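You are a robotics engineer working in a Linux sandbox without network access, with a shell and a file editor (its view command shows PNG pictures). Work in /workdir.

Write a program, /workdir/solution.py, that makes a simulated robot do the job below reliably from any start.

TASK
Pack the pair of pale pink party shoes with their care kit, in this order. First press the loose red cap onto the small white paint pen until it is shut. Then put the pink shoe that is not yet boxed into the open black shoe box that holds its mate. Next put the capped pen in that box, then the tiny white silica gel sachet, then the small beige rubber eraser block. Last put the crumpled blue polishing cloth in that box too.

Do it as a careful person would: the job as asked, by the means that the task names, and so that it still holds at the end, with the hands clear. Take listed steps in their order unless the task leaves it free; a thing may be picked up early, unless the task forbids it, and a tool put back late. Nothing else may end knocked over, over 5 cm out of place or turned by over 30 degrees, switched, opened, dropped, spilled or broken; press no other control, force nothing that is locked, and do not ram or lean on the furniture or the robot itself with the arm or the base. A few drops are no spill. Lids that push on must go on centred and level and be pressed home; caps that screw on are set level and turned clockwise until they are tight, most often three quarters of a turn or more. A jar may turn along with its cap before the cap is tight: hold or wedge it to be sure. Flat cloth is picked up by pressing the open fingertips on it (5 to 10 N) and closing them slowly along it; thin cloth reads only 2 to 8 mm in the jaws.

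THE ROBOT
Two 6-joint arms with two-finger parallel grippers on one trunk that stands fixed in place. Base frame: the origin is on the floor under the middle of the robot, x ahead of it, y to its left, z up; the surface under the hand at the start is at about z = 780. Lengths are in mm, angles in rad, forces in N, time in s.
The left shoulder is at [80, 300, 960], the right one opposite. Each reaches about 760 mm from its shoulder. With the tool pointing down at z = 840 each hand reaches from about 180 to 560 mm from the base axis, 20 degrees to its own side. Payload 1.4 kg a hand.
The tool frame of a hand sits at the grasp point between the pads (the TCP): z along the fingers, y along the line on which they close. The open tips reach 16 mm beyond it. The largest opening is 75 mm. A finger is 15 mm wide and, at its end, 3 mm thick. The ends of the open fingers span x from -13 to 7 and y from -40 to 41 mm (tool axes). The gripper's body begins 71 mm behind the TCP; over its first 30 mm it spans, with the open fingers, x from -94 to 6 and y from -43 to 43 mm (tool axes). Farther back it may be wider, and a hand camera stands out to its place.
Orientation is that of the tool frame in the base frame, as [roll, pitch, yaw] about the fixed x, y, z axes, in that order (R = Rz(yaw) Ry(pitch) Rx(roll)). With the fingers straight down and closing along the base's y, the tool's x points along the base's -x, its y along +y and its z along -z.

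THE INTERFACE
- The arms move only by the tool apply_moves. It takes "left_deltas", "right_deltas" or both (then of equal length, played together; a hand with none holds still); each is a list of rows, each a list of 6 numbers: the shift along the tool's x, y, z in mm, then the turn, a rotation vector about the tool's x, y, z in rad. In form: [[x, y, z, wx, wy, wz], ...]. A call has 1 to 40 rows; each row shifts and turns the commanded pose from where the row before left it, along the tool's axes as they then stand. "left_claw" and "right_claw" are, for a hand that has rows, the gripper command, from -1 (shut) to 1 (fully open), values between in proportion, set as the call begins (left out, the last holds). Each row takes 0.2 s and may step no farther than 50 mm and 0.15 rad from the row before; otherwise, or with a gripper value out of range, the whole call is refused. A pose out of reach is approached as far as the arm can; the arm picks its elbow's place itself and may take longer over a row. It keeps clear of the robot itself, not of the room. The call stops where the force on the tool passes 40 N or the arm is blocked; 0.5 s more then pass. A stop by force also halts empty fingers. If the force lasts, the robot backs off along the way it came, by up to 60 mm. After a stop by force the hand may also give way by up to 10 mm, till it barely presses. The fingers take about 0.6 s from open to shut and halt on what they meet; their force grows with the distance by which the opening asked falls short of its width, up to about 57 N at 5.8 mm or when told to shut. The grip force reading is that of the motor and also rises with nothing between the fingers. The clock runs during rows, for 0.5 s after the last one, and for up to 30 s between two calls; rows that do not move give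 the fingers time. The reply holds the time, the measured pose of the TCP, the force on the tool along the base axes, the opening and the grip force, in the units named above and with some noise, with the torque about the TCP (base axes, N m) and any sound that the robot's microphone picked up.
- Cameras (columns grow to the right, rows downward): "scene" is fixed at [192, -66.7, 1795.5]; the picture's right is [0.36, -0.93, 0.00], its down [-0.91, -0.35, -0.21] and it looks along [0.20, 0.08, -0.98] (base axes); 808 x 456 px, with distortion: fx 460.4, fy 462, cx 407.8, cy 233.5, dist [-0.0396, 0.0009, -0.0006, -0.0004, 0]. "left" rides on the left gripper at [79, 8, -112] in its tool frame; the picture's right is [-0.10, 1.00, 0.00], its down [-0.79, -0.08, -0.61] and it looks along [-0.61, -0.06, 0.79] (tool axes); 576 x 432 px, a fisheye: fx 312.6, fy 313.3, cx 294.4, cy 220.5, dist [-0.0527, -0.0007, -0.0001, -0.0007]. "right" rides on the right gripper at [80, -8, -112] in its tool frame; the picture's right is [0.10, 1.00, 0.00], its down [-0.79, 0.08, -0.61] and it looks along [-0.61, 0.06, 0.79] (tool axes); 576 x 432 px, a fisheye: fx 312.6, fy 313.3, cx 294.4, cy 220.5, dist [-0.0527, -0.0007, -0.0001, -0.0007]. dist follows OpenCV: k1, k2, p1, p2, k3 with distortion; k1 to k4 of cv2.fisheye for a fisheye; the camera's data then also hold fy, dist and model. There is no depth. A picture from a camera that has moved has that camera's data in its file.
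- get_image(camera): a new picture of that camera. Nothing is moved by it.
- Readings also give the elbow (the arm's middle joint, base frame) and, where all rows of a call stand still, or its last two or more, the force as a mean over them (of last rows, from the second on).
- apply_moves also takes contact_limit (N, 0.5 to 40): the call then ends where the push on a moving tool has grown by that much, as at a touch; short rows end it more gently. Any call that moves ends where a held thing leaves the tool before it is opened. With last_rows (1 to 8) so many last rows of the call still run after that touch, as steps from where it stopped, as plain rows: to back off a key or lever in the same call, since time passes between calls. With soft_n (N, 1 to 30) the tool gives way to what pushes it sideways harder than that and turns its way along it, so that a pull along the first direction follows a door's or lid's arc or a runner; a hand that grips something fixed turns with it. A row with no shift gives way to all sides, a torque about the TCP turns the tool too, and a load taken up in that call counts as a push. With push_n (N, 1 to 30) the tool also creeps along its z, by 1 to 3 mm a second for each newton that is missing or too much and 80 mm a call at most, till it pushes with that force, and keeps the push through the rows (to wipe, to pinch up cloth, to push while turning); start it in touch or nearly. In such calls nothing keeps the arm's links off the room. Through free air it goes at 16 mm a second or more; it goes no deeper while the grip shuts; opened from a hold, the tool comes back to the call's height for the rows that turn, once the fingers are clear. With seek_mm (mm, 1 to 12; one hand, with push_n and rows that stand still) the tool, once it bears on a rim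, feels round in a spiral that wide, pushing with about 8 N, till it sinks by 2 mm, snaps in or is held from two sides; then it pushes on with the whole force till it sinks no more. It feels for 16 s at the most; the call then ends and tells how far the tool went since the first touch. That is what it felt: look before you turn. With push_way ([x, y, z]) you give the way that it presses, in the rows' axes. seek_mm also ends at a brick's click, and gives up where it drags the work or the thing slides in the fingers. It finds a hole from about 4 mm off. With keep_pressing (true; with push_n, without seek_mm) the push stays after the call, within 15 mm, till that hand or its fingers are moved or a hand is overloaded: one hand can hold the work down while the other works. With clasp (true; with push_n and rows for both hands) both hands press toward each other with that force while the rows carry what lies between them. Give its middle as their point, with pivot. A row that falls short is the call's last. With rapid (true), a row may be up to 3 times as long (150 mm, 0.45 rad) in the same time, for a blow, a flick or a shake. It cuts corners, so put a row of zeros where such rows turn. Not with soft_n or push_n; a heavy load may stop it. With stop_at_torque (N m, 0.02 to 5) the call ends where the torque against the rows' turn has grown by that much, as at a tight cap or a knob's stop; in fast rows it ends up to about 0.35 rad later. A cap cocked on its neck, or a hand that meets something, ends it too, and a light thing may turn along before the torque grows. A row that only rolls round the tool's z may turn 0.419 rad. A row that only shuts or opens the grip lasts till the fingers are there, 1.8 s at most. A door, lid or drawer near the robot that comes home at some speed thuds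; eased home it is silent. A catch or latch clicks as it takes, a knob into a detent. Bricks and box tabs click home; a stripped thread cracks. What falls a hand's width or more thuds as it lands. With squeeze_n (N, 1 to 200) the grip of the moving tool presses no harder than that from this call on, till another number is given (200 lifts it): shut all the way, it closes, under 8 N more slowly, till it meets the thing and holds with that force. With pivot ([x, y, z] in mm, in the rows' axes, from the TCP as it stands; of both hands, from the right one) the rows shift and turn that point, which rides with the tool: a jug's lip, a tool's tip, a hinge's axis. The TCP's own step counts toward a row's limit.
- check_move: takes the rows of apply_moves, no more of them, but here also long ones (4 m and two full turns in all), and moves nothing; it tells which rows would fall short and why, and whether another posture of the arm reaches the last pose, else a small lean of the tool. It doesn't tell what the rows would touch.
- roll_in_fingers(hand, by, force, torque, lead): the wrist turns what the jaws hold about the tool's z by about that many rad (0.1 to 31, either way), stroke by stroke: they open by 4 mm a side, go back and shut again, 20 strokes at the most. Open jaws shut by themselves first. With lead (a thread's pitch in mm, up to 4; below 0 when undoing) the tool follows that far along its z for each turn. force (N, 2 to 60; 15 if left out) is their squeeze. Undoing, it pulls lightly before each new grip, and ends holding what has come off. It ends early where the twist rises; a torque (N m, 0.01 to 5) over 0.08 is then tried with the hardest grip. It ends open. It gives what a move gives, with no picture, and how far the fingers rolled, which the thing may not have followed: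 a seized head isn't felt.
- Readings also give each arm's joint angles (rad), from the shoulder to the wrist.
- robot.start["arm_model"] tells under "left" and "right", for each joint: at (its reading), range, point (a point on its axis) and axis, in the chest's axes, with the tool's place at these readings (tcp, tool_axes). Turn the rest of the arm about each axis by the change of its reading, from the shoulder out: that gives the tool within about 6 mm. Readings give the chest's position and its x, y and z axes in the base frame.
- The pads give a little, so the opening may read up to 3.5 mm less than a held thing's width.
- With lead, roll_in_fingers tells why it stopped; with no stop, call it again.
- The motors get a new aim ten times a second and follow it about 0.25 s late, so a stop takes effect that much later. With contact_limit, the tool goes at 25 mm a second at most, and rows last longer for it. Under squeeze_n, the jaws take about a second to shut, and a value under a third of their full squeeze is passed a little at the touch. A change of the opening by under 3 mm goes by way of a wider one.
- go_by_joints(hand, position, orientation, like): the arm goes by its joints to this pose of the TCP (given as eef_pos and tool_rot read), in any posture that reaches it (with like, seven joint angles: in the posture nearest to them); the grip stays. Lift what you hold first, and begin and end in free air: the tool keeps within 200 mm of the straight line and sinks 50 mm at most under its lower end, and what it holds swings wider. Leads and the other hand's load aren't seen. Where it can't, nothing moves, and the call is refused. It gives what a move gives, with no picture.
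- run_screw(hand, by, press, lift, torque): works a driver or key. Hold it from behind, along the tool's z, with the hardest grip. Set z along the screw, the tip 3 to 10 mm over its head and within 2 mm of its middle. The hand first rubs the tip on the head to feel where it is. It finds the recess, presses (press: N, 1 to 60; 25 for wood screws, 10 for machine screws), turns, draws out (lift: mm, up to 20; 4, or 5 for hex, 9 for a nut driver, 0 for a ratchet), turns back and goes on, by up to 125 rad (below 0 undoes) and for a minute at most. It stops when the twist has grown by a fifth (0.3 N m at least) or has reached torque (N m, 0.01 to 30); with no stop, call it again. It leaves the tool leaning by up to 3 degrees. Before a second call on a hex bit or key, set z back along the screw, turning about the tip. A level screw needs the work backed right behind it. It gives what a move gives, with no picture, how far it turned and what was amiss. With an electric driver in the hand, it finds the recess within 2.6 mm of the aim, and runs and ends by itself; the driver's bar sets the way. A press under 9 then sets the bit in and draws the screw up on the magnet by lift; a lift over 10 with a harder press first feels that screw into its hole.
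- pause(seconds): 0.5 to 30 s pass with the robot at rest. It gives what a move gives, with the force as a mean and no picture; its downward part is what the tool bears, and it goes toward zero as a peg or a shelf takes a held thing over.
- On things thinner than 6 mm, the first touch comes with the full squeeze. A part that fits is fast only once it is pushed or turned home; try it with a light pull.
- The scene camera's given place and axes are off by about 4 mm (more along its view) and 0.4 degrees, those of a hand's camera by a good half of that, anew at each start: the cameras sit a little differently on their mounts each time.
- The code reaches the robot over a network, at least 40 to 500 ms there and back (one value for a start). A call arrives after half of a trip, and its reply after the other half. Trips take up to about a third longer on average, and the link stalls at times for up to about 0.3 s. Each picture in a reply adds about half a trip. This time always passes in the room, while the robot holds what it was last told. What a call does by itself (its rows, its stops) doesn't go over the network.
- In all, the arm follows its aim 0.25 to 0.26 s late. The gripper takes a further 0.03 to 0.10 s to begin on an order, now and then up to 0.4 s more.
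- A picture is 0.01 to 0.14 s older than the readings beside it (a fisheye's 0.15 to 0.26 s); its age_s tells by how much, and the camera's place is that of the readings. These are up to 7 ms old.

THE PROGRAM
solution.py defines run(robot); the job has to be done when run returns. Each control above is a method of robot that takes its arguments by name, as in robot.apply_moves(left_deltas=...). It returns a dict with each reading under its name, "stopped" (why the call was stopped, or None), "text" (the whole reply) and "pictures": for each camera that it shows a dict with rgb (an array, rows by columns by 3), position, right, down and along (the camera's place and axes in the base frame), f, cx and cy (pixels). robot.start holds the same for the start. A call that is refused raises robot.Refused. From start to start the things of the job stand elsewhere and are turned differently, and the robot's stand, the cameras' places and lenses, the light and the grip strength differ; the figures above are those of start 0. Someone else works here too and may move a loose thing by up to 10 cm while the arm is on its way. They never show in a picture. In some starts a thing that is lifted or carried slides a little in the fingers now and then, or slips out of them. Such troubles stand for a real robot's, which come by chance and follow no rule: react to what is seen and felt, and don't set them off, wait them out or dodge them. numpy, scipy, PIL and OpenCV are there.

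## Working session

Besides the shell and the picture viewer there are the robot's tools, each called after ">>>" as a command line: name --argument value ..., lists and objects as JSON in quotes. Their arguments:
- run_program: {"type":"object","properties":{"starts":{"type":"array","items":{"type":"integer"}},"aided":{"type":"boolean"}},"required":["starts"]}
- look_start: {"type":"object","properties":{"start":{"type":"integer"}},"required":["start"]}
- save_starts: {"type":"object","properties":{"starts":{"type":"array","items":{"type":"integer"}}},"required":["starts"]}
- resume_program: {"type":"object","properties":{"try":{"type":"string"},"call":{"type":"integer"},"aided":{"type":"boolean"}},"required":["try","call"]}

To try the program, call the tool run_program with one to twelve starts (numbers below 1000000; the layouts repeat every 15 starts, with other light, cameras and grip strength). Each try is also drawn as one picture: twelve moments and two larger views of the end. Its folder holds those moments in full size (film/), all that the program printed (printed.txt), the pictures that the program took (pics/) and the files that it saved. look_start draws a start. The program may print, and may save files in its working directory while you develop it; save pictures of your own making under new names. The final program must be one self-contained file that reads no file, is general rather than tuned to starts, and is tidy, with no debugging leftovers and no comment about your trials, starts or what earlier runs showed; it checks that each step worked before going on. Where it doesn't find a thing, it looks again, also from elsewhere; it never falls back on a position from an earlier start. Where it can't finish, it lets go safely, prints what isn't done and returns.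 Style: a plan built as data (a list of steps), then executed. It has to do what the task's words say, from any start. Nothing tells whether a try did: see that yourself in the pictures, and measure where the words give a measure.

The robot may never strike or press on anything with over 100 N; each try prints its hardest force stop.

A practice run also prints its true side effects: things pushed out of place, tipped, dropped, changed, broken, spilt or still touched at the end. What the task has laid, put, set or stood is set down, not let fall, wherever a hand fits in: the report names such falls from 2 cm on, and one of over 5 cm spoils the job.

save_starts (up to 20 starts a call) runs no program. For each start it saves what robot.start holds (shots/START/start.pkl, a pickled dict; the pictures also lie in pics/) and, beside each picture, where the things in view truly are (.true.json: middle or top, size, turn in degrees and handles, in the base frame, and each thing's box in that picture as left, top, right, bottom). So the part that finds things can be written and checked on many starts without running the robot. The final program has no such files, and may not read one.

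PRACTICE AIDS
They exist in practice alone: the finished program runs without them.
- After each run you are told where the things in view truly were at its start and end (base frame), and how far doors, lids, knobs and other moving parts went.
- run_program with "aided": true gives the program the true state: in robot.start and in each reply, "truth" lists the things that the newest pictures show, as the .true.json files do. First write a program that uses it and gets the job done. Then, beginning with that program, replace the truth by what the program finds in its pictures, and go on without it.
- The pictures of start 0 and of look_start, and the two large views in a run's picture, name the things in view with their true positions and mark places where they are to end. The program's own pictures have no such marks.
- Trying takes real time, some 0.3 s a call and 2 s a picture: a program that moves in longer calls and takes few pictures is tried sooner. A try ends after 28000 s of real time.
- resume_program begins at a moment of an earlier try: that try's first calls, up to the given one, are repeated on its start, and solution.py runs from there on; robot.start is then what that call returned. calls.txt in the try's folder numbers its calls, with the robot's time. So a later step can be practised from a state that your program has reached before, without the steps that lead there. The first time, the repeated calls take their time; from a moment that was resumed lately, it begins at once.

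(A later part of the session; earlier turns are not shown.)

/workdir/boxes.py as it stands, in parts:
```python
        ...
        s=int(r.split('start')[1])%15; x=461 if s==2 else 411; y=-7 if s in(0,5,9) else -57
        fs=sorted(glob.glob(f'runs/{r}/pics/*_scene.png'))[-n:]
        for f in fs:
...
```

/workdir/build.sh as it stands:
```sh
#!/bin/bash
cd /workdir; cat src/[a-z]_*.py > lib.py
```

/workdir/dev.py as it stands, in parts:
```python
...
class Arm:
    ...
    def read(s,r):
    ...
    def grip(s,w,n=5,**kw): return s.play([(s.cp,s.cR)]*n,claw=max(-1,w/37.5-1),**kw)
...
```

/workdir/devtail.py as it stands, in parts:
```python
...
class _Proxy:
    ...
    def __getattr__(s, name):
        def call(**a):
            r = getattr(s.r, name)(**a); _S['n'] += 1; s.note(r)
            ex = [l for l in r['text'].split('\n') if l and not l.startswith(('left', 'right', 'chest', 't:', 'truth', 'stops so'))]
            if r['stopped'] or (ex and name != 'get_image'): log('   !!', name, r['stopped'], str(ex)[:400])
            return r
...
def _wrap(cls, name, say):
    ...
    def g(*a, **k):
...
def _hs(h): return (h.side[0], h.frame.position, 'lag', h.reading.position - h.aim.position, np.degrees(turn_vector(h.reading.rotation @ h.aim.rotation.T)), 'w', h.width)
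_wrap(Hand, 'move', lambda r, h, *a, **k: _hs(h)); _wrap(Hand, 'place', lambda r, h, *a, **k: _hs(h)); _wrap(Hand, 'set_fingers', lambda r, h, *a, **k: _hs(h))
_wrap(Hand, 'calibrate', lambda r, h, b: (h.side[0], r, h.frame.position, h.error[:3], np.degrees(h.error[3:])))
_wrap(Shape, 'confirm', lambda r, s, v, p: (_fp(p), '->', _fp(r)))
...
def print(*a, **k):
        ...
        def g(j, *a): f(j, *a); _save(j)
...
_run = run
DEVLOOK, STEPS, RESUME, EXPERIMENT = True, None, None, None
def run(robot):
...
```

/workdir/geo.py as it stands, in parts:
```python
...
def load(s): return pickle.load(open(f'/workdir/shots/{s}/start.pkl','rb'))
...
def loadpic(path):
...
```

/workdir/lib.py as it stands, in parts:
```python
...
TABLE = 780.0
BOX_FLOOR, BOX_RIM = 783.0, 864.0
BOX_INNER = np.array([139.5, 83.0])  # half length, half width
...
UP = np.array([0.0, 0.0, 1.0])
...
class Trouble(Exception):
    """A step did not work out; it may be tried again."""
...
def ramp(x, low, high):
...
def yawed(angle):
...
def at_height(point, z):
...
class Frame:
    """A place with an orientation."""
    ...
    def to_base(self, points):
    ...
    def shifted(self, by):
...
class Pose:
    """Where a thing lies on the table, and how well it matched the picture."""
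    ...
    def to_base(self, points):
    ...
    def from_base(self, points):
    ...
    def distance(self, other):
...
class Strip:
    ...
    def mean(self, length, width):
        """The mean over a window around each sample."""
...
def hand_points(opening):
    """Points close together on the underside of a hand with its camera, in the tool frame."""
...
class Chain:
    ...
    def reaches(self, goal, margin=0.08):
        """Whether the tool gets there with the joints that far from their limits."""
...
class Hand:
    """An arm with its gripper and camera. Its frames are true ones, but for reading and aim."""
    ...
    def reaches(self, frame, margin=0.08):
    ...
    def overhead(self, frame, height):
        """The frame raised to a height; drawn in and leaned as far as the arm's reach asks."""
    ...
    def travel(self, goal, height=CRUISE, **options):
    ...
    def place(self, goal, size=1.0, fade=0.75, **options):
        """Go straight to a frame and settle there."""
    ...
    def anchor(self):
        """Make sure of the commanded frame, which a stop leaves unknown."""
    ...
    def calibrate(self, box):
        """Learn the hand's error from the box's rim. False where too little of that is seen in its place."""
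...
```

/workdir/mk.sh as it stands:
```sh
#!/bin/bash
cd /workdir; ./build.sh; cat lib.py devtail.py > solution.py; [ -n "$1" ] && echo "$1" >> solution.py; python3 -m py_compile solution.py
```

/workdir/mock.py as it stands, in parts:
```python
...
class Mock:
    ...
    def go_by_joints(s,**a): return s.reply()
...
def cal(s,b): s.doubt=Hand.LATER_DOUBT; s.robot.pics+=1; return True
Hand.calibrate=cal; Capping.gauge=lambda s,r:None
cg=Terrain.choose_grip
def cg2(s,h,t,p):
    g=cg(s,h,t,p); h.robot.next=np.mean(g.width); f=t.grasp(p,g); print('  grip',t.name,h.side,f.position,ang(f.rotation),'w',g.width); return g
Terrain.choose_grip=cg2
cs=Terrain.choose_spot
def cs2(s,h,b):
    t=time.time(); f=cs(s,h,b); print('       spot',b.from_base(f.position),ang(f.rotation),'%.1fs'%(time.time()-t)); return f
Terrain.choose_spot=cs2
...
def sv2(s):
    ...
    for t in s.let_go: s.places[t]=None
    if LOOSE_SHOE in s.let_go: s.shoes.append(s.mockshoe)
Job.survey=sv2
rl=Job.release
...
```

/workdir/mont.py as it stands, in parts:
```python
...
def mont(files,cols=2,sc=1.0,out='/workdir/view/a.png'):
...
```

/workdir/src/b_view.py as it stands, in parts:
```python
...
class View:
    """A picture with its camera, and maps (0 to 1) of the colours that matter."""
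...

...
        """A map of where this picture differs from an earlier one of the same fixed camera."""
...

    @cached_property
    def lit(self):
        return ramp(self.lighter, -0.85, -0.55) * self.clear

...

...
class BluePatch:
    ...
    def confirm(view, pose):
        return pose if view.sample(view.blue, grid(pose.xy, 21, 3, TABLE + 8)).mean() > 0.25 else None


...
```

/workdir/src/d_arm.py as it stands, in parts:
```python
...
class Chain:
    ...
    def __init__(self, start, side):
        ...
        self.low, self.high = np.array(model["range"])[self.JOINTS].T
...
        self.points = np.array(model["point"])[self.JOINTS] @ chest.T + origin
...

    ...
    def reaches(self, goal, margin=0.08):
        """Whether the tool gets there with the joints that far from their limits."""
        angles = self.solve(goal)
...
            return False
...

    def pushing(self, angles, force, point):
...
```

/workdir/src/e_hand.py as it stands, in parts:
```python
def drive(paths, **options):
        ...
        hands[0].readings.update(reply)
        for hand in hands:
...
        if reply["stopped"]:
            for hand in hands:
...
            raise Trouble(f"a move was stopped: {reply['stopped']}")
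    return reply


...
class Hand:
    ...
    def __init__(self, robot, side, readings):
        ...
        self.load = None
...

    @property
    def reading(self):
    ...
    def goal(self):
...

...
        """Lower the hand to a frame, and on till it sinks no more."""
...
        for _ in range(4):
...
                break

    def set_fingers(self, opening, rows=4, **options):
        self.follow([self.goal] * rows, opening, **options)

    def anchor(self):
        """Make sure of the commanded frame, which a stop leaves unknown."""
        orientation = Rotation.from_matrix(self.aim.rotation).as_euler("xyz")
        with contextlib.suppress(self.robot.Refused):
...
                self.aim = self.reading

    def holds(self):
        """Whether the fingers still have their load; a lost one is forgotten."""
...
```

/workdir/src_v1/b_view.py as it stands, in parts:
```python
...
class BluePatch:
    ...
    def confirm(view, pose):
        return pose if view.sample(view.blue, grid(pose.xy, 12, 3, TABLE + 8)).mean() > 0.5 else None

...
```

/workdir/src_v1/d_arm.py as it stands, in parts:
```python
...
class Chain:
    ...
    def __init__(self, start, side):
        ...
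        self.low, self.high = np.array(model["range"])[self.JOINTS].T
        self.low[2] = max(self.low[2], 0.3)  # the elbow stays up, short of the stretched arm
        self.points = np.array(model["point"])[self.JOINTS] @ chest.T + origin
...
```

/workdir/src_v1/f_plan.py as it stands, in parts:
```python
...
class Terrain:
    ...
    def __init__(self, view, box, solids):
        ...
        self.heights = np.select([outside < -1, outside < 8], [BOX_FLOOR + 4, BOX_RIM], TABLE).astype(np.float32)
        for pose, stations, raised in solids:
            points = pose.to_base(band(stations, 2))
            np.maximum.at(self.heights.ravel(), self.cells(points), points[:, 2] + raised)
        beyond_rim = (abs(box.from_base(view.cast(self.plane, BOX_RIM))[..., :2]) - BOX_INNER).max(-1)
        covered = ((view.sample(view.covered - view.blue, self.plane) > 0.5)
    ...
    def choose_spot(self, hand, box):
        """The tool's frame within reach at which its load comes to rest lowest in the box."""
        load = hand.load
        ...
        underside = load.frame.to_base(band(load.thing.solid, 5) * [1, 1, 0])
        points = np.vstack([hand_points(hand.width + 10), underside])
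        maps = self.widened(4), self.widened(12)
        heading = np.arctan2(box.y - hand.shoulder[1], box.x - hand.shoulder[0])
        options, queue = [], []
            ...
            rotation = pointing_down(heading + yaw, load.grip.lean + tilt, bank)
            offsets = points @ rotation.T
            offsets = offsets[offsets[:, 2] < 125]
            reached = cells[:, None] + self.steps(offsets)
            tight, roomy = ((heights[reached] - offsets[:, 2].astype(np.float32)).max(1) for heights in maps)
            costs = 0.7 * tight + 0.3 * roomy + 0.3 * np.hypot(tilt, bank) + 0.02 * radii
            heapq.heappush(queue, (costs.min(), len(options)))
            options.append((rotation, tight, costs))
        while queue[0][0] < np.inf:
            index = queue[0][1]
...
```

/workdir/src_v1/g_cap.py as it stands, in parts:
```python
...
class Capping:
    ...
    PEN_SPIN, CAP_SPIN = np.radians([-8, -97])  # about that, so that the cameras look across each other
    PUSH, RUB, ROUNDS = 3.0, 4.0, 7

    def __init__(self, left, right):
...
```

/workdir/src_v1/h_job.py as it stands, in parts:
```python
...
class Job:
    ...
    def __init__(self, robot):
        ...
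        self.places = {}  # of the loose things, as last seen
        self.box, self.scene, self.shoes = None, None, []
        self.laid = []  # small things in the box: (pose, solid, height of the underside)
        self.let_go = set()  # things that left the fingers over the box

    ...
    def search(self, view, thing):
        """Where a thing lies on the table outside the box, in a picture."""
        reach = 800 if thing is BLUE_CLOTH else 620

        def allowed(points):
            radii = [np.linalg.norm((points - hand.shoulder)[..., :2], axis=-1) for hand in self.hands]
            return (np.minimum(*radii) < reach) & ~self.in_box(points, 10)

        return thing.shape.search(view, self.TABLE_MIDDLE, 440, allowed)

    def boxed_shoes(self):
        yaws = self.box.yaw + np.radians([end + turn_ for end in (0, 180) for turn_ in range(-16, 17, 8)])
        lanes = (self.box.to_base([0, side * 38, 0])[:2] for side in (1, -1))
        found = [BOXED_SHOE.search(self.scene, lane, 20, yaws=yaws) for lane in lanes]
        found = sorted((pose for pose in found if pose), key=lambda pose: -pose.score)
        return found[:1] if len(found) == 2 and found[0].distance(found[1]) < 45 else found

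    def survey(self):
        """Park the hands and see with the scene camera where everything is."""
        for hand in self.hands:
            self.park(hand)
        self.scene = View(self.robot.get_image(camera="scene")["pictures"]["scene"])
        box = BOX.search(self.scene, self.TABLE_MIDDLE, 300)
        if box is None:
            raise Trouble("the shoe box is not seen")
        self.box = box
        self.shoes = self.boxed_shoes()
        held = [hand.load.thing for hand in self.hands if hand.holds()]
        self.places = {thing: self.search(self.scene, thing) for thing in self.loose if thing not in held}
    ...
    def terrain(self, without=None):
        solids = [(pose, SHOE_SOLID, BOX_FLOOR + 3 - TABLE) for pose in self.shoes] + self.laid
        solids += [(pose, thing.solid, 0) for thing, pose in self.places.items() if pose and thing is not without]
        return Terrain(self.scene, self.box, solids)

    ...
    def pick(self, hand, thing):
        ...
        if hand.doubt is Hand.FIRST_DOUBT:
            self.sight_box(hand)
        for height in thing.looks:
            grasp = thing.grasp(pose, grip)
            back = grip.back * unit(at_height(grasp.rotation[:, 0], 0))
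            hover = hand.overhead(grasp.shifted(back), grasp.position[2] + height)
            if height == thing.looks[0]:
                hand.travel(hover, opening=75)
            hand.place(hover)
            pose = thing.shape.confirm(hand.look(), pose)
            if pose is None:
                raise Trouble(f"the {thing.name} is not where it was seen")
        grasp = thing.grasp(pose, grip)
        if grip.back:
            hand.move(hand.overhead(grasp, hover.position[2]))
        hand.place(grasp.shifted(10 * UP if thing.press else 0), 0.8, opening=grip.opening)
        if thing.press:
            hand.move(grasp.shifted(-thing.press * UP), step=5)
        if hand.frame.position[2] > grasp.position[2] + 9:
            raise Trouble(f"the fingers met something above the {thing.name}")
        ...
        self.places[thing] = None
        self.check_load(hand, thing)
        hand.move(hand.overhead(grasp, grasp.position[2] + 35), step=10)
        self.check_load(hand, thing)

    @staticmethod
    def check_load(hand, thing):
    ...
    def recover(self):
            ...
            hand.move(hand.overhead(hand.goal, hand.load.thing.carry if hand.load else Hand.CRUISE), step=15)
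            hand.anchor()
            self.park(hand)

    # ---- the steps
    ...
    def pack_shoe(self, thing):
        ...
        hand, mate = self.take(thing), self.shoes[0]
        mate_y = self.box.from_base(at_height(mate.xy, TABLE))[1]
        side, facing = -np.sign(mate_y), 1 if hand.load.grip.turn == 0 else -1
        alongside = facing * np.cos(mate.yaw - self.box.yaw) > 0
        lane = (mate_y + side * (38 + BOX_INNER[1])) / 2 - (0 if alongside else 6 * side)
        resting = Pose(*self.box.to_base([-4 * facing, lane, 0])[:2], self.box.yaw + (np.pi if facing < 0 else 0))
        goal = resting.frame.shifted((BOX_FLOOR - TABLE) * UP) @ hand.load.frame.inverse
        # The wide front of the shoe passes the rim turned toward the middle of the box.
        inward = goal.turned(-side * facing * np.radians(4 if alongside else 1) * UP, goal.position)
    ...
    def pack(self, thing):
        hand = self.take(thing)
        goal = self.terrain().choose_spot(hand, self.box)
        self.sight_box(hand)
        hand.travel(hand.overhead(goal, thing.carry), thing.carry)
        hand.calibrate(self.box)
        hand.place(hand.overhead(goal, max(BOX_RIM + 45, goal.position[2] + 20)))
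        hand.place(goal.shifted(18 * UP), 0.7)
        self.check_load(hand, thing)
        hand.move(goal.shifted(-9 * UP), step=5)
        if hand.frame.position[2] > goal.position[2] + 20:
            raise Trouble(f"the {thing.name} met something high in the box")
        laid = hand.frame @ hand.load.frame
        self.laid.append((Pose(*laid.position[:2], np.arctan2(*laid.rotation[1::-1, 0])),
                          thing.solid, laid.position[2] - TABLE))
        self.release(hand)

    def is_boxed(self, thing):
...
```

View /workdir/view/a.png

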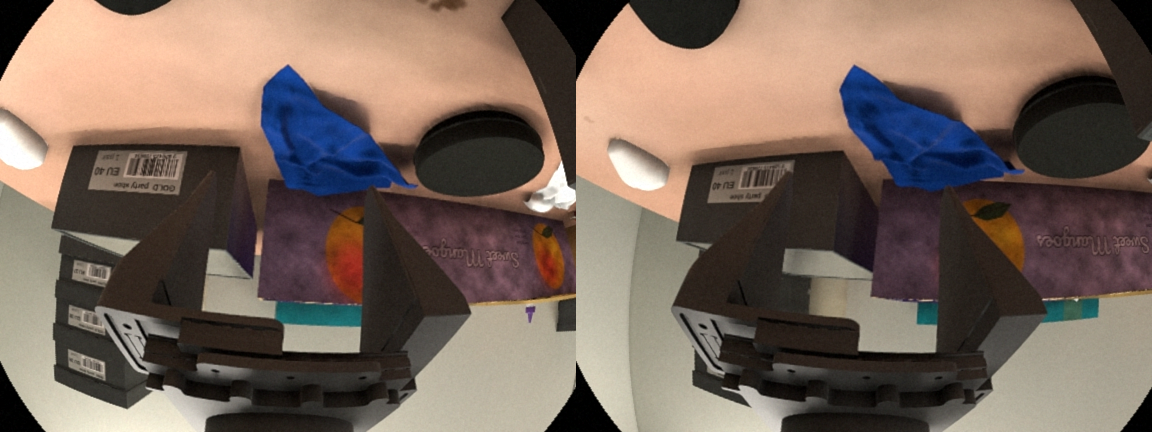

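```bash
cd /workdir; cp -r src src_v1; python3 - <<'E'
import re
def sub(path, old, new, count=1):
    s=open(path).read()
    assert s.count(old)>=1, (path, old)
    open(path,'w').write(s.replace(old,new,count))

# --- arm limits
sub('src/d_arm.py', "self.low[2] = max(self.low[2], 0.3)  # the elbow stays up, short of the stretched arm",
    "self.low[2] = max(self.low[2], 0.37)  # the elbow stays up, short of the stretched arm")
sub('src/d_arm.py', """        \"\"\"Whether the tool gets there with the joints that far from their limits.\"\"\"
        angles = self.solve(goal)
        return angles is not None and np.minimum(angles - self.low, self.high - angles).min() >= margin
""", """        \"\"\"Whether the tool gets there with the joints that far from their limits.\"\"\"
        angles = self.solve(goal)
        if angles is None or angles[3] > 1.0 + 0.45 * angles[2]:  # the straighter the arm, the less its wrist bends
            return False
        return np.minimum(angles - self.low, self.high - angles).min() >= margin
""")

# --- anchor only after a stop
sub('src/e_hand.py', """        for hand in hands:
            hand.aim = hand.reading if reply["stopped"] else paths[hand][first:first + 40][-1]
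        if reply["stopped"]:
            raise Trouble(f"a move was stopped: {reply['stopped']}")
""", """        for hand in hands:
            hand.aim = paths[hand][first:first + 40][-1]
        if reply["stopped"]:
            for hand in hands:
                hand.aim, hand.adrift = hand.reading, True
            raise Trouble(f"a move was stopped: {reply['stopped']}")
""")
sub('src/e_hand.py', """        self.aim = self.reading

""", """        self.aim, self.adrift = self.reading, False

""")
sub('src/e_hand.py', """        orientation = Rotation.from_matrix(self.aim.rotation).as_euler("xyz")
        with contextlib.suppress(self.robot.Refused):
            self.readings.update(self.robot.go_by_joints(hand=self.side, position=self.aim.position.tolist(),
                                                         orientation=orientation.tolist()))
""", """        orientation = Rotation.from_matrix(self.aim.rotation).as_euler("xyz")
        with contextlib.suppress(self.robot.Refused):
            reply = self.robot.go_by_joints(hand=self.side, position=self.aim.position.tolist(),
                                            orientation=orientation.tolist(),
                                            like=list(self.readings[f"{self.side}_joint angles"]))
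            self.readings.update(reply)
            self.adrift = bool(reply["stopped"])
            if self.adrift:
                self.aim = self.reading
""")
sub('src/e_hand.py', """    def set_fingers(self""", """    def touch_down(self, goal):
        \"\"\"Lower the hand to a frame, and on till it sinks no more.\"\"\"
        self.move(goal.shifted(-3 * UP), step=5)
        for _ in range(4):
            before = self.frame.position[2]
            self.move(self.goal.shifted(-6 * UP), step=4)
            if before - self.frame.position[2] < 2.5:
                break

    def set_fingers(self""")

# --- views
sub('src/b_view.py', """    @cached_property
    def lit(self):""", """    def changed_from(self, earlier):
        \"\"\"A map of where this picture differs from an earlier one of the same fixed camera.\"\"\"
        change = (abs(self.redder - earlier.redder) + abs(self.yellower - earlier.yellower)
                  + 0.3 * abs(self.lighter - earlier.lighter)) * np.maximum(self.lit, earlier.lit)
        return cv2.dilate(ramp(cv2.blur(change, (5, 5)), 0.1, 0.16), np.ones((5, 5), np.uint8))

    @cached_property
    def lit(self):""")
sub('src/b_view.py', "grid(pose.xy, 12, 3, TABLE + 8)).mean() > 0.5", "grid(pose.xy, 21, 3, TABLE + 8)).mean() > 0.25")
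E
cat > t10.py <<'E'
import glob,sys; from lib import *; from geo import loadpic; from mont import mont
ims=[]
for r in sys.argv[1:]:
    fs=sorted(glob.glob(f'runs/{r}/pics/*_scene.png'))
    a,b=View(loadpic(fs[1][:-4])),View(loadpic(fs[-1][:-4]))
    c=b.changed_from(a); im=b.rgb[...,::-1].copy(); im[...,1]=im[...,1]*(1-c*.6)+153*c; im[...,2]*=1-c*.6
    ims.append(im[40:400,200:700].astype(np.uint8))
mont(ims,3)
E
./build.sh; ls runs/017_start4/pics/*scene.png | head -3; python3 t10.py 017_start2 017_start4 017_start5 017_start6 017_start7
```

```text
runs/017_start4/pics/000_scene.png
runs/017_start4/pics/011_scene.png
runs/017_start4/pics/096_scene.png
```

View /workdir/view/a.png

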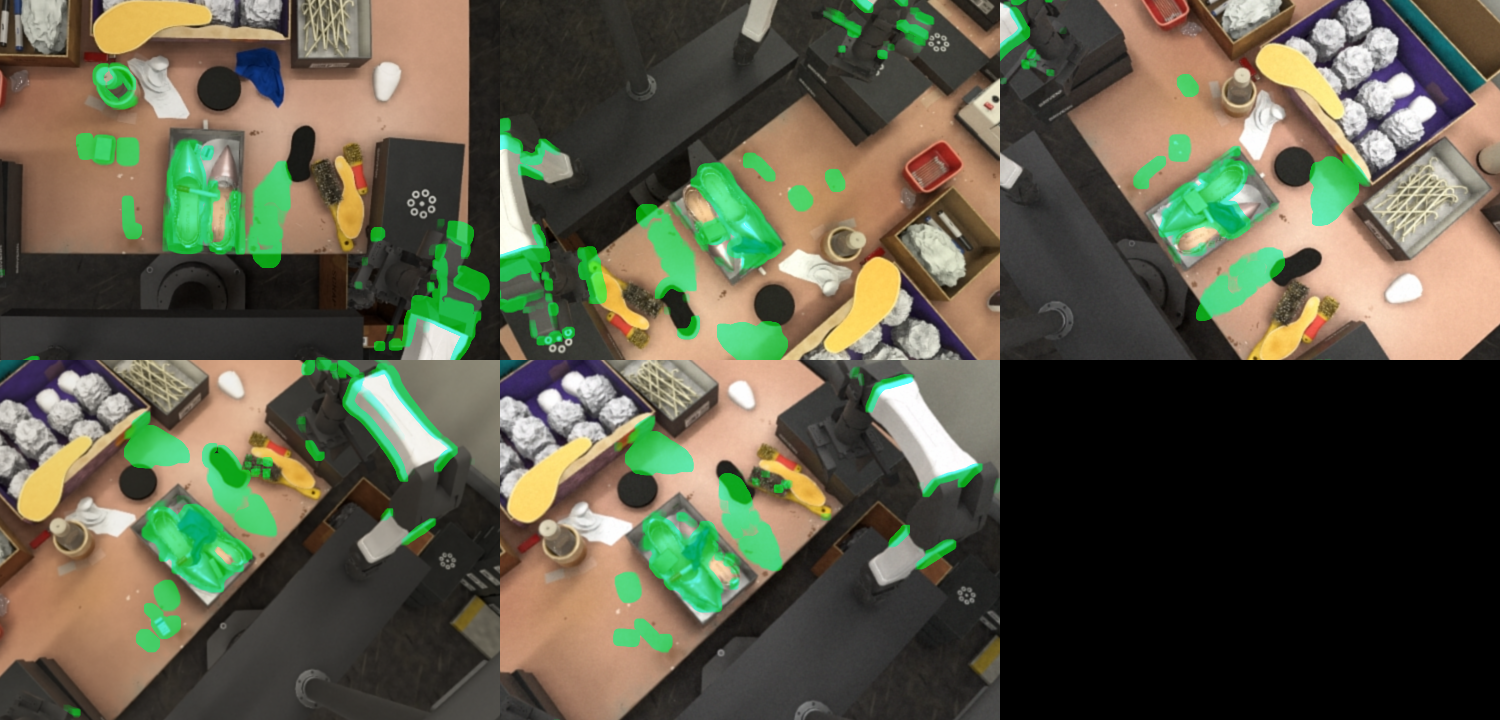

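```bash
cd /workdir; python3 - <<'E'
def sub(path, old, new, count=1):
    s=open(path).read()
    assert s.count(old)>=1, (path, old)
    open(path,'w').write(s.replace(old,new,count))

# ---- planner
sub('src/f_plan.py', """        for pose, stations, raised in solids:
            points = pose.to_base(band(stations, 2))
            np.maximum.at(self.heights.ravel(), self.cells(points), points[:, 2] + raised)
""", """        for frame, stations in solids:
            points = frame.to_base(band(stations, 2))
            np.maximum.at(self.heights.ravel(), self.cells(points), points[:, 2])
""")
sub('src/f_plan.py', """        points = np.vstack([hand_points(hand.width + 10), underside])
        maps = self.widened(4), self.widened(12)
""", """        points = hand_points(hand.width + 10)
        tips, body = np.vstack([points[points[:, 2] > -20], underside]), points[points[:, 2] <= -20]
        near, wide, wider = self.widened(4), self.widened(8), self.widened(16)

        def resting(heights, offsets):
            offsets = offsets[offsets[:, 2] < 125].astype(np.float32)
            return (heights[cells[:, None] + self.steps(offsets)] - offsets[:, 2]).max(1)

""")
sub('src/f_plan.py', """            offsets = points @ rotation.T
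            offsets = offsets[offsets[:, 2] < 125]
            reached = cells[:, None] + self.steps(offsets)
            tight, roomy = ((heights[reached] - offsets[:, 2].astype(np.float32)).max(1) for heights in maps)
            costs = 0.7 * tight + 0.3 * roomy + 0.3 * np.hypot(tilt, bank) + 0.02 * radii
            heapq.heappush(queue, (costs.min(), len(options)))
            options.append((rotation, tight, costs))
""", """            heights = np.maximum(resting(near, tips @ rotation.T), resting(wide, body @ rotation.T))
            at_worst = np.maximum(heights, resting(wider, body @ rotation.T))
            fall = at_worst - resting(self.heights.ravel(), underside @ rotation.T)
            costs = heights + 0.8 * fall + 0.3 * np.hypot(tilt, bank) + 0.02 * radii
            heapq.heappush(queue, (costs.min(), len(options)))
            options.append((rotation, heights, costs))
""")
sub('src/f_plan.py', "at which its load comes to rest lowest in the box.", "at which its load comes to rest low in the box, with the least fall.")

# ---- job
sub('src/h_job.py', """        self.box, self.scene, self.shoes = None, None, []
        self.laid = []  # small things in the box: (pose, solid, height of the underside)
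""", """        self.box, self.scene, self.first_scene = None, None, None
        self.shoes = []  # in the box, as poses in its frame
        self.laid = []  # all else that a hand would meet in the box: (frame in the box's, solid)
""")
sub('src/h_job.py', """        reach = 800 if thing is BLUE_CLOTH else 620

        def allowed(points):
            radii = [np.linalg.norm((points - hand.shoulder)[..., :2], axis=-1) for hand in self.hands]
            return (np.minimum(*radii) < reach) & ~self.in_box(points, 10)
""", """        reach = 800 if thing is BLUE_CLOTH else 620

        def allowed(points):
            radii = [np.linalg.norm((points - hand.shoulder)[..., :2], axis=-1) for hand in self.hands]
            free = (np.minimum(*radii) < reach) & ~self.in_box(points, 10)
            if thing in self.let_go:  # it can only have come out to where the table looks different
                free &= ~self.in_box(view.cast(points, BOX_RIM), 6)
                free &= self.scene.sample(self.scene.changed_from(self.first_scene), points) > 0.5
            return free
""")
sub('src/h_job.py', """        found = sorted((pose for pose in found if pose), key=lambda pose: -pose.score)
        return found[:1] if len(found) == 2 and found[0].distance(found[1]) < 45 else found
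""", """        found = sorted((pose for pose in found if pose), key=lambda pose: -pose.score)
        if len(found) == 2 and found[0].distance(found[1]) < 45:
            found.pop()
        return [Pose(*self.box.from_base(pose.frame.position)[:2], pose.yaw - self.box.yaw) for pose in found]
""")
sub('src/h_job.py', """        self.box = box
        self.shoes = self.boxed_shoes()
""", """        self.box, self.first_scene = box, self.first_scene or self.scene
        if self.let_go <= {LOOSE_SHOE}:  # later the shoes are partly covered
            shoes = self.boxed_shoes()
            if len(shoes) == 2 or not self.let_go:
                self.shoes = shoes
""")
sub('src/h_job.py', """        solids = [(pose, SHOE_SOLID, BOX_FLOOR + 3 - TABLE) for pose in self.shoes] + self.laid
        solids += [(pose, thing.solid, 0) for thing, pose in self.places.items() if pose and thing is not without]
""", """        boxed = [(Frame(at_height(pose.xy, BOX_FLOOR + 3 - TABLE), yawed(pose.yaw)), SHOE_SOLID) for pose in self.shoes]
        solids = [(self.box.frame @ frame, solid) for frame, solid in boxed + self.laid]
        solids += [(pose.frame, thing.solid) for thing, pose in self.places.items() if pose and thing is not without]
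""")
sub('src/h_job.py', "if hand.frame.position[2] > grasp.position[2] + 9:", "if hand.frame.position[2] > grasp.position[2] + 9 + thing.press:")
sub('src/h_job.py', """            hand.anchor()
            self.park(hand)
""", """            self.park(hand)
            if hand.adrift:
                hand.anchor()
""")
sub('src/h_job.py', """        mate_y = self.box.from_base(at_height(mate.xy, TABLE))[1]
        side, facing = -np.sign(mate_y), 1 if hand.load.grip.turn == 0 else -1
        alongside = facing * np.cos(mate.yaw - self.box.yaw) > 0
        lane = (mate_y + side * (38 + BOX_INNER[1])) / 2 - (0 if alongside else 6 * side)
        resting = Pose(*self.box.to_base([-4 * facing, lane, 0])[:2], self.box.yaw + (np.pi if facing < 0 else 0))
        goal = resting.frame.shifted((BOX_FLOOR - TABLE) * UP) @ hand.load.frame.inverse
""", """        side, facing = -np.sign(mate.y), 1 if hand.load.grip.turn == 0 else -1
        alongside = facing * np.cos(mate.yaw) > 0
        lane = (mate.y + side * (38 + BOX_INNER[1])) / 2 - (0 if alongside else 6 * side)
        resting = Pose(-4 * facing, lane, np.pi if facing < 0 else 0)
        goal = (self.box.frame @ Frame(at_height(resting.xy, BOX_FLOOR - TABLE), yawed(resting.yaw))
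                @ hand.load.frame.inverse)
""")
sub('src/h_job.py', """        self.check_load(hand, thing)
        self.release(hand)

    def is_shoe_boxed""", """        self.check_load(hand, thing)
        self.shoes.append(resting)
        self.release(hand)

    def is_shoe_boxed""")
sub('src/h_job.py', """        goal = self.terrain().choose_spot(hand, self.box)
        self.sight_box(hand)
        hand.travel(hand.overhead(goal, thing.carry), thing.carry)
        hand.calibrate(self.box)
        hand.place(hand.overhead(goal, max(BOX_RIM + 45, goal.position[2] + 20)))
        hand.place(goal.shifted(18 * UP), 0.7)
        self.check_load(hand, thing)
        hand.move(goal.shifted(-9 * UP), step=5)
        if hand.frame.position[2] > goal.position[2] + 20:
            raise Trouble(f"the {thing.name} met something high in the box")
        laid = hand.frame @ hand.load.frame
        self.laid.append((Pose(*laid.position[:2], np.arctan2(*laid.rotation[1::-1, 0])),
                          thing.solid, laid.position[2] - TABLE))
        self.release(hand)
""", """        self.sight_box(hand)
        for leeway in (12, 16, 22):
            goal = self.terrain().choose_spot(hand, self.box)
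            hand.travel(hand.overhead(goal, thing.carry), thing.carry)
            hand.calibrate(self.box)
            hand.place(hand.overhead(goal, max(BOX_RIM + 45, goal.position[2] + 20)))
            hand.place(goal.shifted(18 * UP), 0.7)
            self.check_load(hand, thing)
            hand.touch_down(goal)
            # Whether the thing stays or the hand was held up, the place is taken.
            self.laid.append((self.box.frame.inverse @ hand.frame @ hand.load.frame, thing.solid))
            if hand.frame.position[2] < goal.position[2] + leeway:
                return self.release(hand)
        raise Trouble(f"the {thing.name} met something high in the box")
""")
sub('src/g_cap.py', "    PUSH, RUB, ROUNDS = 3.0, 4.0, 7\n", "    PUSH, RUB, ROUNDS = 3.0, 4.0, 7  # N along the pen and across it, and rounds of rubbing, to find the neck\n")
E
./build.sh; python3 - <<'E'
s=open('/workdir/mock.py').read()
s=s.replace("Hand.calibrate=cal; Capping.gauge=lambda s,r:None","""Hand.calibrate=cal
def jn(s):
    s.left.travel(s.holding(s.nib,s.pen_way,s.PEN_SPIN,0)); s.right.travel(s.holding(s.mouth,s.cap_way,s.CAP_SPIN,90)); s.right.move(s.holding(s.mouth,s.cap_way,s.CAP_SPIN,-20))
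    for h in(s.left,s.right):
        if not h.reaches(h.goal): print('   CAPPING unreachable',h.side,h.angles)
    s.right.load=None; s.part(); return True
Capping.join=jn
Hand.touch_down=lambda s,g:s.move(g)""")
s=s.replace("""    if LOOSE_SHOE in s.let_go: s.shoes.append(s.mockshoe)\n""","")
open('/workdir/mock.py','w').write(s)
E
python3 mock.py 0 1 2 3 2>&1 | cut -c1-150
```

```text
start 0
  grip cap right [309.2 175.4 812.9] [100.  25.   0.] w (9, 17)
  grip pen left [344.2 197.2 796. ] [ 2.3 -0.   0. ] w (8, 15)
  grip shoe right [ 404.5 -175.4  840. ] [ 5. 28.  0.] w (46, 69)
       shoe [ 4. 38.  3.] 178.0
  grip capped pen left [337.8 197.  797. ] [ 2.3 14.   0. ] w (8, 15)
       spot [ 0.  -9.3 54.7] [-71.  14.   0.] 0.3s
  grip sachet left [537. 250. 797.] [-16.9  14.    0. ] w (15, 27)
       spot [12.1 46.3 56.8] [ 4. 14.  0.] 0.4s
  grip eraser left [504.2 188.5 797. ] [-19.7  14.    0. ] w (34, 45)
       spot [-97.1  52.5  60.6] [-101.   14.    0.] 0.4s
  grip cloth right [ 652.8 -167.   796.4] [ 0. 37.  0.] w (0.8, 45)
       spot [  3.  -13.   62.8] [115.8  37.    0. ] 0.1s
  time 321 calls 134 pics 31 cpu 21
start 1
  grip cap right [308.2 118.6 812.9] [100.  25.   0.] w (9, 17)
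  grip pen left [343.2 139.8 796. ] [ 1.5 -0.   0. ] w (8, 15)
  grip shoe right [ 293.5 -207.1  840. ] [-10.5  10.    0. ] w (46, 69)
       shoe [-4.  42.2  3. ] -2.0
  grip capped pen left [336.8 139.6 797. ] [ 1.5 14.   0. ] w (8, 15)
       spot [97.1  9.3 44.9] [-121.   26.   15.] 0.6s
  grip sachet left [490.7 234.6 797. ] [-13.9  14.    0. ] w (15, 27)
       spot [-12.1  21.6  52.6] [-16.  14.   0.] 0.5s
  grip eraser left [457.3 159.2 797. ] [-17.4  14.    0. ] w (34, 45)
       spot [42.5 46.3 64. ] [-61.  14.   0.] 0.6s
  grip cloth right [ 653.6 -227.   796.7] [ 0. 32.  0.] w (0.8, 45)
       spot [  9.1 -13.   55.6] [125.2  32.  -15. ] 0.1s
  time 316 calls 133 pics 31 cpu 28
start 2
  grip cap right [374.2 123.1 812.9] [100.  25.   0.] w (9, 17)
  grip pen left [409.2 145.  796. ] [ 2.2 -0.   0. ] w (8, 15)
  grip shoe right [ 359.  -200.5  840. ] [-10.2  10.    0. ] w (46, 69)
       shoe [-4.  43.3  3. ] -2.0
  grip capped pen left [402.8 144.8 797. ] [ 2.2 14.   0. ] w (8, 15)
       spot [-6.1 27.8 55.9] [-85.5  26.   -0. ] 0.8s
  grip sachet left [582.6 251.5 797. ] [11.6 14.  -0. ] w (15, 27)
       spot [103.2  15.4  49.9] [-85.5  38.   15. ] 0.7s
  grip eraser left [571.6 146.3 797. ] [-0.2 14.   0. ] w (34, 45)
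       spot [ 24.3 -40.1  62.4] [-70.5  26.   15. ] 0.7s
  grip cloth right [ 693.8 -227.8  795.6] [-15.  45.   0.] w (0.8, 45)
       spot [ 69.5 -13.   61.1] [61.1 45.   0. ] 0.1s
  time 319 calls 133 pics 31 cpu 22
start 3
  grip cap right [313.9 123.4 812.9] [100.  25.   0.] w (9, 17)
  grip pen left [347.8 145.8 796. ] [ 2.2 -0.   0. ] w (8, 15)
  grip shoe right [ 412.6 -233.1  840. ] [-0.6 28.  -0. ] w (46, 69)
       shoe [ 4.  36.6  3. ] 179.0
  grip capped pen left [341.3 145.5 797. ] [ 2.2 14.   0. ] w (8, 15)
       spot [ 0.   9.3 54.8] [-59.7  14.    0. ] 0.4s
  grip sachet left [568.9 186.6 797. ] [39.4 14.   0. ] w (15, 27)
       spot [18.2 46.3 59.3] [ 0.3 14.  -0. ] 0.4s
  grip eraser left [521.2 116.2 797. ] [-48.7  14.    0. ] w (34, 45)
       spot [-91.1  46.3  61.6] [-119.7   14.     0. ] 0.4s
  grip cloth right [ 656.6 -215.   796.7] [ 0. 32.  0.] w (0.8, 45)
       spot [  9.1 -13.   63. ] [-54.5  32.   -0. ] 0.1s
  time 317 calls 135 pics 31 cpu 22
```

```bash
cd /workdir; sed -i 's/max(self.low\[2\], 0.37)/max(self.low[2], 0.32)/' src/d_arm.py
sed -i 's/costs = heights + 0.8 \* fall + 0.3 \* np.hypot(tilt, bank) + 0.02 \* radii/costs = heights + 0.8 * fall + 0.3 * np.hypot(tilt, bank) + 1.5 * abs(yaw) + 0.02 * radii/' src/f_plan.py
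python3 - <<'E'
s=open('/workdir/devtail.py').read()
s=s.replace("""ex = [l for l in r['text'].split('\\n') if l and not l.startswith(('left', 'right', 'chest', 't:', 'truth', 'stops so'))]""",
 """ex = [l for l in r['text'].split('\\n') if l and not l.strip().startswith(('left', 'right', 'chest', 't:', 'truth', 'stops so'))]""")
s=s.replace("_wrap(Hand, 'calibrate'", "_wrap(Hand, 'touch_down', lambda r, h, g: ('above goal %.1f' % (h.frame.position[2] - g.position[2]),)); _wrap(Hand, 'travel', lambda r, h, *a, **k: _hs(h))\n_wrap(Hand, 'calibrate'")
s=s.replace("DEVLOOK, STEPS", "DEVLOOK, STEPS").replace("= True, None, None, None","= False, None, None, None")
open('/workdir/devtail.py','w').write(s)
E
./build.sh; python3 mock.py 2 5 9 12 2>&1 | grep -v "grip cap\|grip pen" | cut -c1-150; ./mk.sh "STEPS=range(6); TRIES=3"
```

```text
start 2
  grip shoe right [ 359.  -200.5  840. ] [-10.2  10.    0. ] w (46, 69)
       shoe [-4.  43.3  3. ] -2.0
       spot [-6.1 27.8 55.9] [-85.5  26.   -0. ] 0.5s
  grip sachet left [582.6 251.5 797. ] [11.6 14.  -0. ] w (15, 27)
       spot [103.2  15.4  49.9] [-85.5  38.   15. ] 0.6s
  grip eraser left [571.6 146.3 797. ] [-0.2 14.   0. ] w (34, 45)
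       spot [ 24.3 -40.1  62.4] [-70.5  26.   15. ] 0.5s
  grip cloth right [ 693.8 -227.8  795.6] [-15.  45.   0.] w (0.8, 45)
       spot [ 69.5 -13.   61.1] [61.1 45.   0. ] 0.1s
  time 319 calls 133 pics 31 cpu 17
start 5
  grip shoe right [ 420.8 -201.2  840. ] [ 2.4 28.   0. ] w (46, 69)
       shoe [ 4.  38.1  3. ] 179.0
       spot [ 6.1 15.4 54.8] [-72.1  14.   -0. ] 0.5s
  grip sachet left [570.3 314.1 797. ] [-1.7 14.   0. ] w (36, 50)
       spot [-6.1 40.1 65.7] [-42.1  14.    0. ] 0.5s
  grip eraser left [449.8 180.4 797. ] [-125.9   14.     0. ] w (34, 45)
       spot [-97.1  52.5  61.1] [-102.1   14.     0. ] 0.5s
  grip cloth right [ 653.6 -188.   796.7] [ 0. 32.  0.] w (0.8, 45)
       spot [ 39.3 -13.   64.1] [38.5 32.  -0. ] 0.1s
  time 325 calls 135 pics 31 cpu 22
start 9
  grip shoe right [ 417.4 -156.7  840. ] [-3. 28. -0.] w (46, 69)
       shoe [ 4.  36.4  3. ] 178.0
       spot [ 0. 34. 58.] [-40.7  14.    0. ] 0.3s
  grip sachet left [580.8 278.4 796.3] [51.9 38.  -0. ] w (15, 27)
       spot [ -6.1 -27.8  54.7] [-40.7  26.    0. ] 0.4s
  grip eraser left [525.6 202.5 797. ] [-23.3  14.   -0. ] w (34, 45)
       spot [-91.1  40.1  60. ] [49.3 14.   0. ] 0.4s
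  grip cloth right [ 650.6 -173.   796.7] [ 0. 32.  0.] w (0.8, 45)
       spot [  3.  -13.   66.1] [39.9 32.   0. ] 0.1s
  time 310 calls 134 pics 31 cpu 21
start 12
  grip shoe right [ 297.4 -201.3  840. ] [-11.1  10.   -0. ] w (46, 69)
       shoe [-4.  43.9  3. ] -1.0
       spot [103.2  15.4  45.8] [-105.5   26.    15. ] 0.5s
  grip sachet left [472.7 291.1 796.5] [10.5  6.   0. ] w (15, 27)
       spot [-18.2  46.3  57.4] [-0.5  6.  -0. ] 0.5s
  grip eraser left [515.8 124.7 797. ] [-42.4  14.    0. ] w (34, 45)
       spot [-6.1  3.1 60. ] [-45.5  14.    0. ] 0.4s
  grip cloth right [ 653.6 -224.   796.7] [ 0. 32.  0.] w (0.8, 45)
       spot [69.5 13.  58.3] [-10.4  32.    0. ] 0.1s
  time 308 calls 133 pics 31 cpu 20
```

```bash
cd /workdir; sed -i 's/max(self.low\[2\], 0.32)/max(self.low[2], 0.3)/' src/d_arm.py; ./build.sh; python3 mock.py 2 2>&1 | grep "cloth"; ./mk.sh "STEPS=range(6); TRIES=3"
```

```text
  grip cloth right [ 693.8 -227.8  795.6] [-15.  45.   0.] w (0.8, 45)
```

>>> run_program --starts '[8,9,10,11,12,13,14,15,16,17,18,21]' --aided true

```text
start 8: the program ran to its end; ended at 419 s after 195 calls; force stops 0; side effects: none; picture: runs/020_start8/film.png
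truly, at the start (base frame, mm): paint pen middle [345.0, 138.0, 786.0], turned -88.0 degrees; right party shoe middle [398.0, -223.0, 834.0], turned 99.0 degrees; open shoe box top [411.0, -57.0, 783.0], turned -92.0 degrees; silica gel sachet middle [425.0, 220.0, 781.0], turned -134.0 degrees; crepe eraser middle [490.0, 133.0, 788.0], turned -27.0 degrees; polishing cloth middle [700.0, -207.0, 788.0], its own corners [[702.0, -128.0, 803.0], [617.0, -239.0, 781.0], [664.0, -252.0, 791.0], [763.0, -201.0, 799.0]], 94% lying open; pink right shoe ankle chain middle [447.0, -247.0, 827.0], turned to 0.0 degrees (shut -70.0, open 70.0); shoe brush middle [372.0, -378.0, 796.0], turned 20.0 degrees; hollow toe form middle [344.0, -231.0, 801.0], turned 99.0 degrees; short end of the ankle strap middle [499.0, -221.0, 866.0]; ankle strap middle [461.0, -192.0, 841.0]; foam half insole middle [503.0, -296.0, 784.0], its own corners [[454.0, -263.0, 784.0], [434.0, -300.0, 784.0], [555.0, -331.0, 784.0], [569.0, -293.0, 784.0]], 100% lying open; worn insole middle [398.0, -413.0, 790.0], its own corners [[316.0, -395.0, 793.0], [298.0, -439.0, 790.0], [489.0, -403.0, 791.0], [494.0, -385.0, 786.0]], 100% lying open; suede brush middle [464.0, -436.0, 790.0], turned 16.0 degrees; pink left shoe ankle chain middle [355.0, -119.0, 831.0], turned to 0.0 degrees (shut -70.0, open 70.0); shoe box lid middle [335.0, 498.0, 850.0], turned -92.0 degrees
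truly, at the end (base frame, mm): paint pen middle [404.0, -38.0, 814.0], turned -8.0 degrees; right party shoe middle [408.0, -29.0, 841.0], turned 88.0 degrees; open shoe box top [411.0, -57.0, 783.0], turned -92.0 degrees; silica gel sachet middle [304.0, 5.0, 808.0], turned -148.0 degrees; crepe eraser middle [403.0, -29.0, 828.0], turned -88.0 degrees; polishing cloth middle [388.0, -38.0, 846.0], its own corners [[335.0, -15.0, 830.0], [394.0, -100.0, 811.0], [395.0, -66.0, 846.0], [405.0, 7.0, 846.0]], 38% lying open; lid of the front GOLD EU 36 box middle [339.0, 502.0, 938.0], turned -89.0 degrees; shoe box middle [339.0, 502.0, 910.0], turned -89.0 degrees; shoe box lid middle [335.0, 498.0, 850.0], turned -92.0 degrees; worn insole middle [398.0, -413.0, 790.0], its own corners [[316.0, -395.0, 793.0], [298.0, -439.0, 790.0], [489.0, -403.0, 791.0], [494.0, -385.0, 786.0]], 100% lying open; shoe box lid middle [382.0, -564.0, 850.0], turned -95.0 degrees; shoe brush middle [372.0, -378.0, 796.0], turned 20.0 degrees; shoe box middle [335.0, 498.0, 822.0], turned -92.0 degrees; shoe box middle [382.0, -564.0, 822.0], turned -95.0 degrees; suede brush middle [464.0, -436.0, 790.0], turned 16.0 degrees; foam half insole middle [503.0, -296.0, 784.0], its own corners [[454.0, -263.0, 784.0], [434.0, -300.0, 784.0], [555.0, -331.0, 784.0], [569.0, -293.0, 784.0]], 100% lying open
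truly, parts that move: pink right shoe ankle chain turns from -70 (shut) to 70 (open) degrees: 0 at the start, -70 to 8.6 on the way, 7.1 at the end; pink left shoe ankle chain turns from -70 (shut) to 70 (open) degrees: 0 at the start, -1.1 to 0.4 on the way, -0.9 at the end
Done: press the cap onto the pen
Done: put the shoe into the box
Done: put the pen into the box
Done: put the sachet into the box
Done: put the eraser into the box
Done: put the cloth into the box

start 9: the program ran to its end; ended at 404 s after 198 calls; force stops 0; side effects: none; picture: runs/020_start9/film.png
truly, at the start (base frame, mm): paint pen middle [345.0, 188.0, 786.0], turned -88.0 degrees; right party shoe middle [344.0, -153.0, 834.0], turned 88.0 degrees; open shoe box top [411.0, -7.0, 783.0], turned -92.0 degrees; silica gel sachet middle [585.0, 283.0, 781.0], turned -39.0 degrees; crepe eraser middle [525.0, 199.0, 788.0], turned -23.0 degrees; polishing cloth middle [700.0, -157.0, 788.0], its own corners [[702.0, -78.0, 803.0], [617.0, -189.0, 781.0], [664.0, -202.0, 791.0], [763.0, -151.0, 799.0]], 94% lying open; shoe brush middle [372.0, -328.0, 796.0], turned 20.0 degrees; worn insole middle [398.0, -363.0, 790.0], its own corners [[316.0, -345.0, 793.0], [298.0, -389.0, 790.0], [489.0, -353.0, 791.0], [494.0, -335.0, 786.0]], 100% lying open; pink right shoe ankle chain middle [388.0, -185.0, 827.0], turned to 0.0 degrees (shut -70.0, open 70.0); short end of the ankle strap middle [445.0, -168.0, 866.0]; suede brush middle [464.0, -386.0, 790.0], turned 16.0 degrees; foam half insole middle [503.0, -246.0, 784.0], its own corners [[454.0, -213.0, 784.0], [434.0, -250.0, 784.0], [555.0, -281.0, 784.0], [569.0, -243.0, 784.0]], 100% lying open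; ankle strap middle [412.0, -133.0, 841.0]; pen cap middle [310.0, 171.0, 796.0], turned -90.0 degrees; hollow toe form middle [291.0, -151.0, 801.0], turned 88.0 degrees; shoe box lid middle [382.0, -514.0, 850.0], turned -95.0 degrees
truly, at the end (base frame, mm): paint pen middle [398.0, -10.0, 811.0], turned -131.0 degrees; right party shoe middle [402.0, 19.0, 841.0], turned 93.0 degrees; open shoe box top [412.0, -6.0, 783.0], turned -91.0 degrees; silica gel sachet middle [425.0, -24.0, 820.0], turned -148.0 degrees; crepe eraser middle [422.0, 28.0, 828.0], turned -65.0 degrees; polishing cloth middle [383.0, 33.0, 830.0], its own corners [[338.0, 36.0, 875.0], [378.0, -26.0, 828.0], [395.0, 8.0, 819.0], [380.0, 66.0, 817.0]], 35% lying open; lid of the front GOLD EU 36 box middle [339.0, 552.0, 938.0], turned -89.0 degrees; shoe box middle [339.0, 552.0, 910.0], turned -89.0 degrees; shoe box lid middle [382.0, -514.0, 850.0], turned -95.0 degrees; shoe box lid middle [335.0, 548.0, 850.0], turned -92.0 degrees; worn insole middle [398.0, -363.0, 790.0], its own corners [[316.0, -345.0, 793.0], [298.0, -389.0, 790.0], [489.0, -353.0, 791.0], [494.0, -335.0, 786.0]], 100% lying open; shoe brush middle [372.0, -328.0, 796.0], turned 20.0 degrees; shoe box middle [335.0, 548.0, 822.0], turned -92.0 degrees; shoe box middle [382.0, -514.0, 822.0], turned -95.0 degrees; suede brush middle [464.0, -386.0, 790.0], turned 16.0 degrees; foam half insole middle [503.0, -246.0, 784.0], its own corners [[454.0, -213.0, 784.0], [434.0, -250.0, 784.0], [555.0, -281.0, 784.0], [569.0, -243.0, 784.0]], 100% lying open
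truly, parts that move: pink right shoe ankle chain turns from -70 (shut) to 70 (open) degrees: 0 at the start, -70 to 25.7 on the way, 5.1 at the end; pink left shoe ankle chain turns from -70 (shut) to 70 (open) degrees: 0 at the start, 0 to 0.9 on the way, 0.8 at the end
press the cap onto the pen: the cap is not in the fingers, which read 0.0 mm
Done: press the cap onto the pen
Done: put the shoe into the box
Done: put the pen into the box
Done: put the sachet into the box
Done: put the eraser into the box
Done: put the cloth into the box

start 10: the program ran to its end; ended at 384 s after 177 calls; force stops 0; side effects: none; picture: runs/020_start10/film.png
truly, at the start (base frame, mm): paint pen middle [345.0, 138.0, 786.0], turned -88.0 degrees; right party shoe middle [407.0, -213.0, 834.0], turned -84.0 degrees; open shoe box top [411.0, -57.0, 783.0], turned -92.0 degrees; silica gel sachet middle [549.0, 229.0, 781.0], turned -67.0 degrees; crepe eraser middle [547.0, 154.0, 788.0], turned 103.0 degrees; polishing cloth middle [700.0, -207.0, 788.0], its own corners [[702.0, -128.0, 803.0], [617.0, -239.0, 781.0], [664.0, -252.0, 791.0], [763.0, -201.0, 799.0]], 94% lying open; ankle strap middle [343.0, -242.0, 841.0]; shoe brush middle [372.0, -378.0, 796.0], turned 20.0 degrees; short end of the ankle strap middle [307.0, -212.0, 866.0]; pink right shoe ankle chain middle [359.0, -187.0, 827.0], turned to 0.0 degrees (shut -70.0, open 70.0); foam half insole middle [503.0, -296.0, 784.0], its own corners [[454.0, -263.0, 784.0], [434.0, -300.0, 784.0], [555.0, -331.0, 784.0], [569.0, -293.0, 784.0]], 100% lying open; hollow toe form middle [461.0, -207.0, 801.0], turned -84.0 degrees; worn insole middle [398.0, -413.0, 790.0], its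 own corners [[316.0, -395.0, 793.0], [298.0, -439.0, 790.0], [489.0, -403.0, 791.0], [494.0, -385.0, 786.0]], 100% lying open; suede brush middle [464.0, -436.0, 790.0], turned 16.0 degrees; pink left shoe ankle chain middle [355.0, -119.0, 831.0], turned to 0.0 degrees (shut -70.0, open 70.0); ankle strap middle [336.0, -109.0, 847.0]
truly, at the end (base frame, mm): paint pen middle [402.0, -32.0, 813.0], turned -3.0 degrees; right party shoe middle [404.0, -14.0, 842.0], turned -91.0 degrees; open shoe box top [413.0, -55.0, 783.0], turned -91.0 degrees; silica gel sachet middle [515.0, -75.0, 786.0], turned -90.0 degrees; crepe eraser middle [512.0, -60.0, 795.0], turned 113.0 degrees; polishing cloth middle [430.0, -26.0, 830.0], its own corners [[380.0, 7.0, 819.0], [385.0, -84.0, 807.0], [422.0, -54.0, 822.0], [461.0, 20.0, 842.0]], 53% lying open; lid of the front GOLD EU 36 box middle [339.0, 502.0, 938.0], turned -89.0 degrees; shoe box middle [339.0, 502.0, 910.0], turned -89.0 degrees; shoe box lid middle [335.0, 498.0, 850.0], turned -92.0 degrees; shoe box middle [335.0, 498.0, 822.0], turned -92.0 degrees; worn insole middle [398.0, -413.0, 790.0], its own corners [[316.0, -395.0, 793.0], [298.0, -439.0, 790.0], [489.0, -403.0, 791.0], [494.0, -385.0, 786.0]], 100% lying open; shoe brush middle [372.0, -378.0, 796.0], turned 20.0 degrees; shoe box lid middle [382.0, -564.0, 850.0], turned -95.0 degrees; shoe box middle [382.0, -564.0, 822.0], turned -95.0 degrees; suede brush middle [464.0, -436.0, 790.0], turned 16.0 degrees; ankle strap middle [327.0, -106.0, 847.0]
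truly, parts that move: pink right shoe ankle chain turns from -70 (shut) to 70 (open) degrees: 0 at the start, -70 to 0 on the way, -2 at the end; pink left shoe ankle chain turns from -70 (shut) to 70 (open) degrees: 0 at the start, -2.2 to 0 on the way, -1.5 at the end; lighter button slides from 0 (shut) to 4 (open) mm: -0 at the start, -0 to -0 on the way, -0 at the end
Done: press the cap onto the pen
Done: put the shoe into the box
Done: put the pen into the box
Done: put the sachet into the box
Done: put the eraser into the box
Done: put the cloth into the box

start 11: the program ran to its end; ended at 417 s after 182 calls; force stops 0; side effects: none; picture: runs/020_start11/film.png
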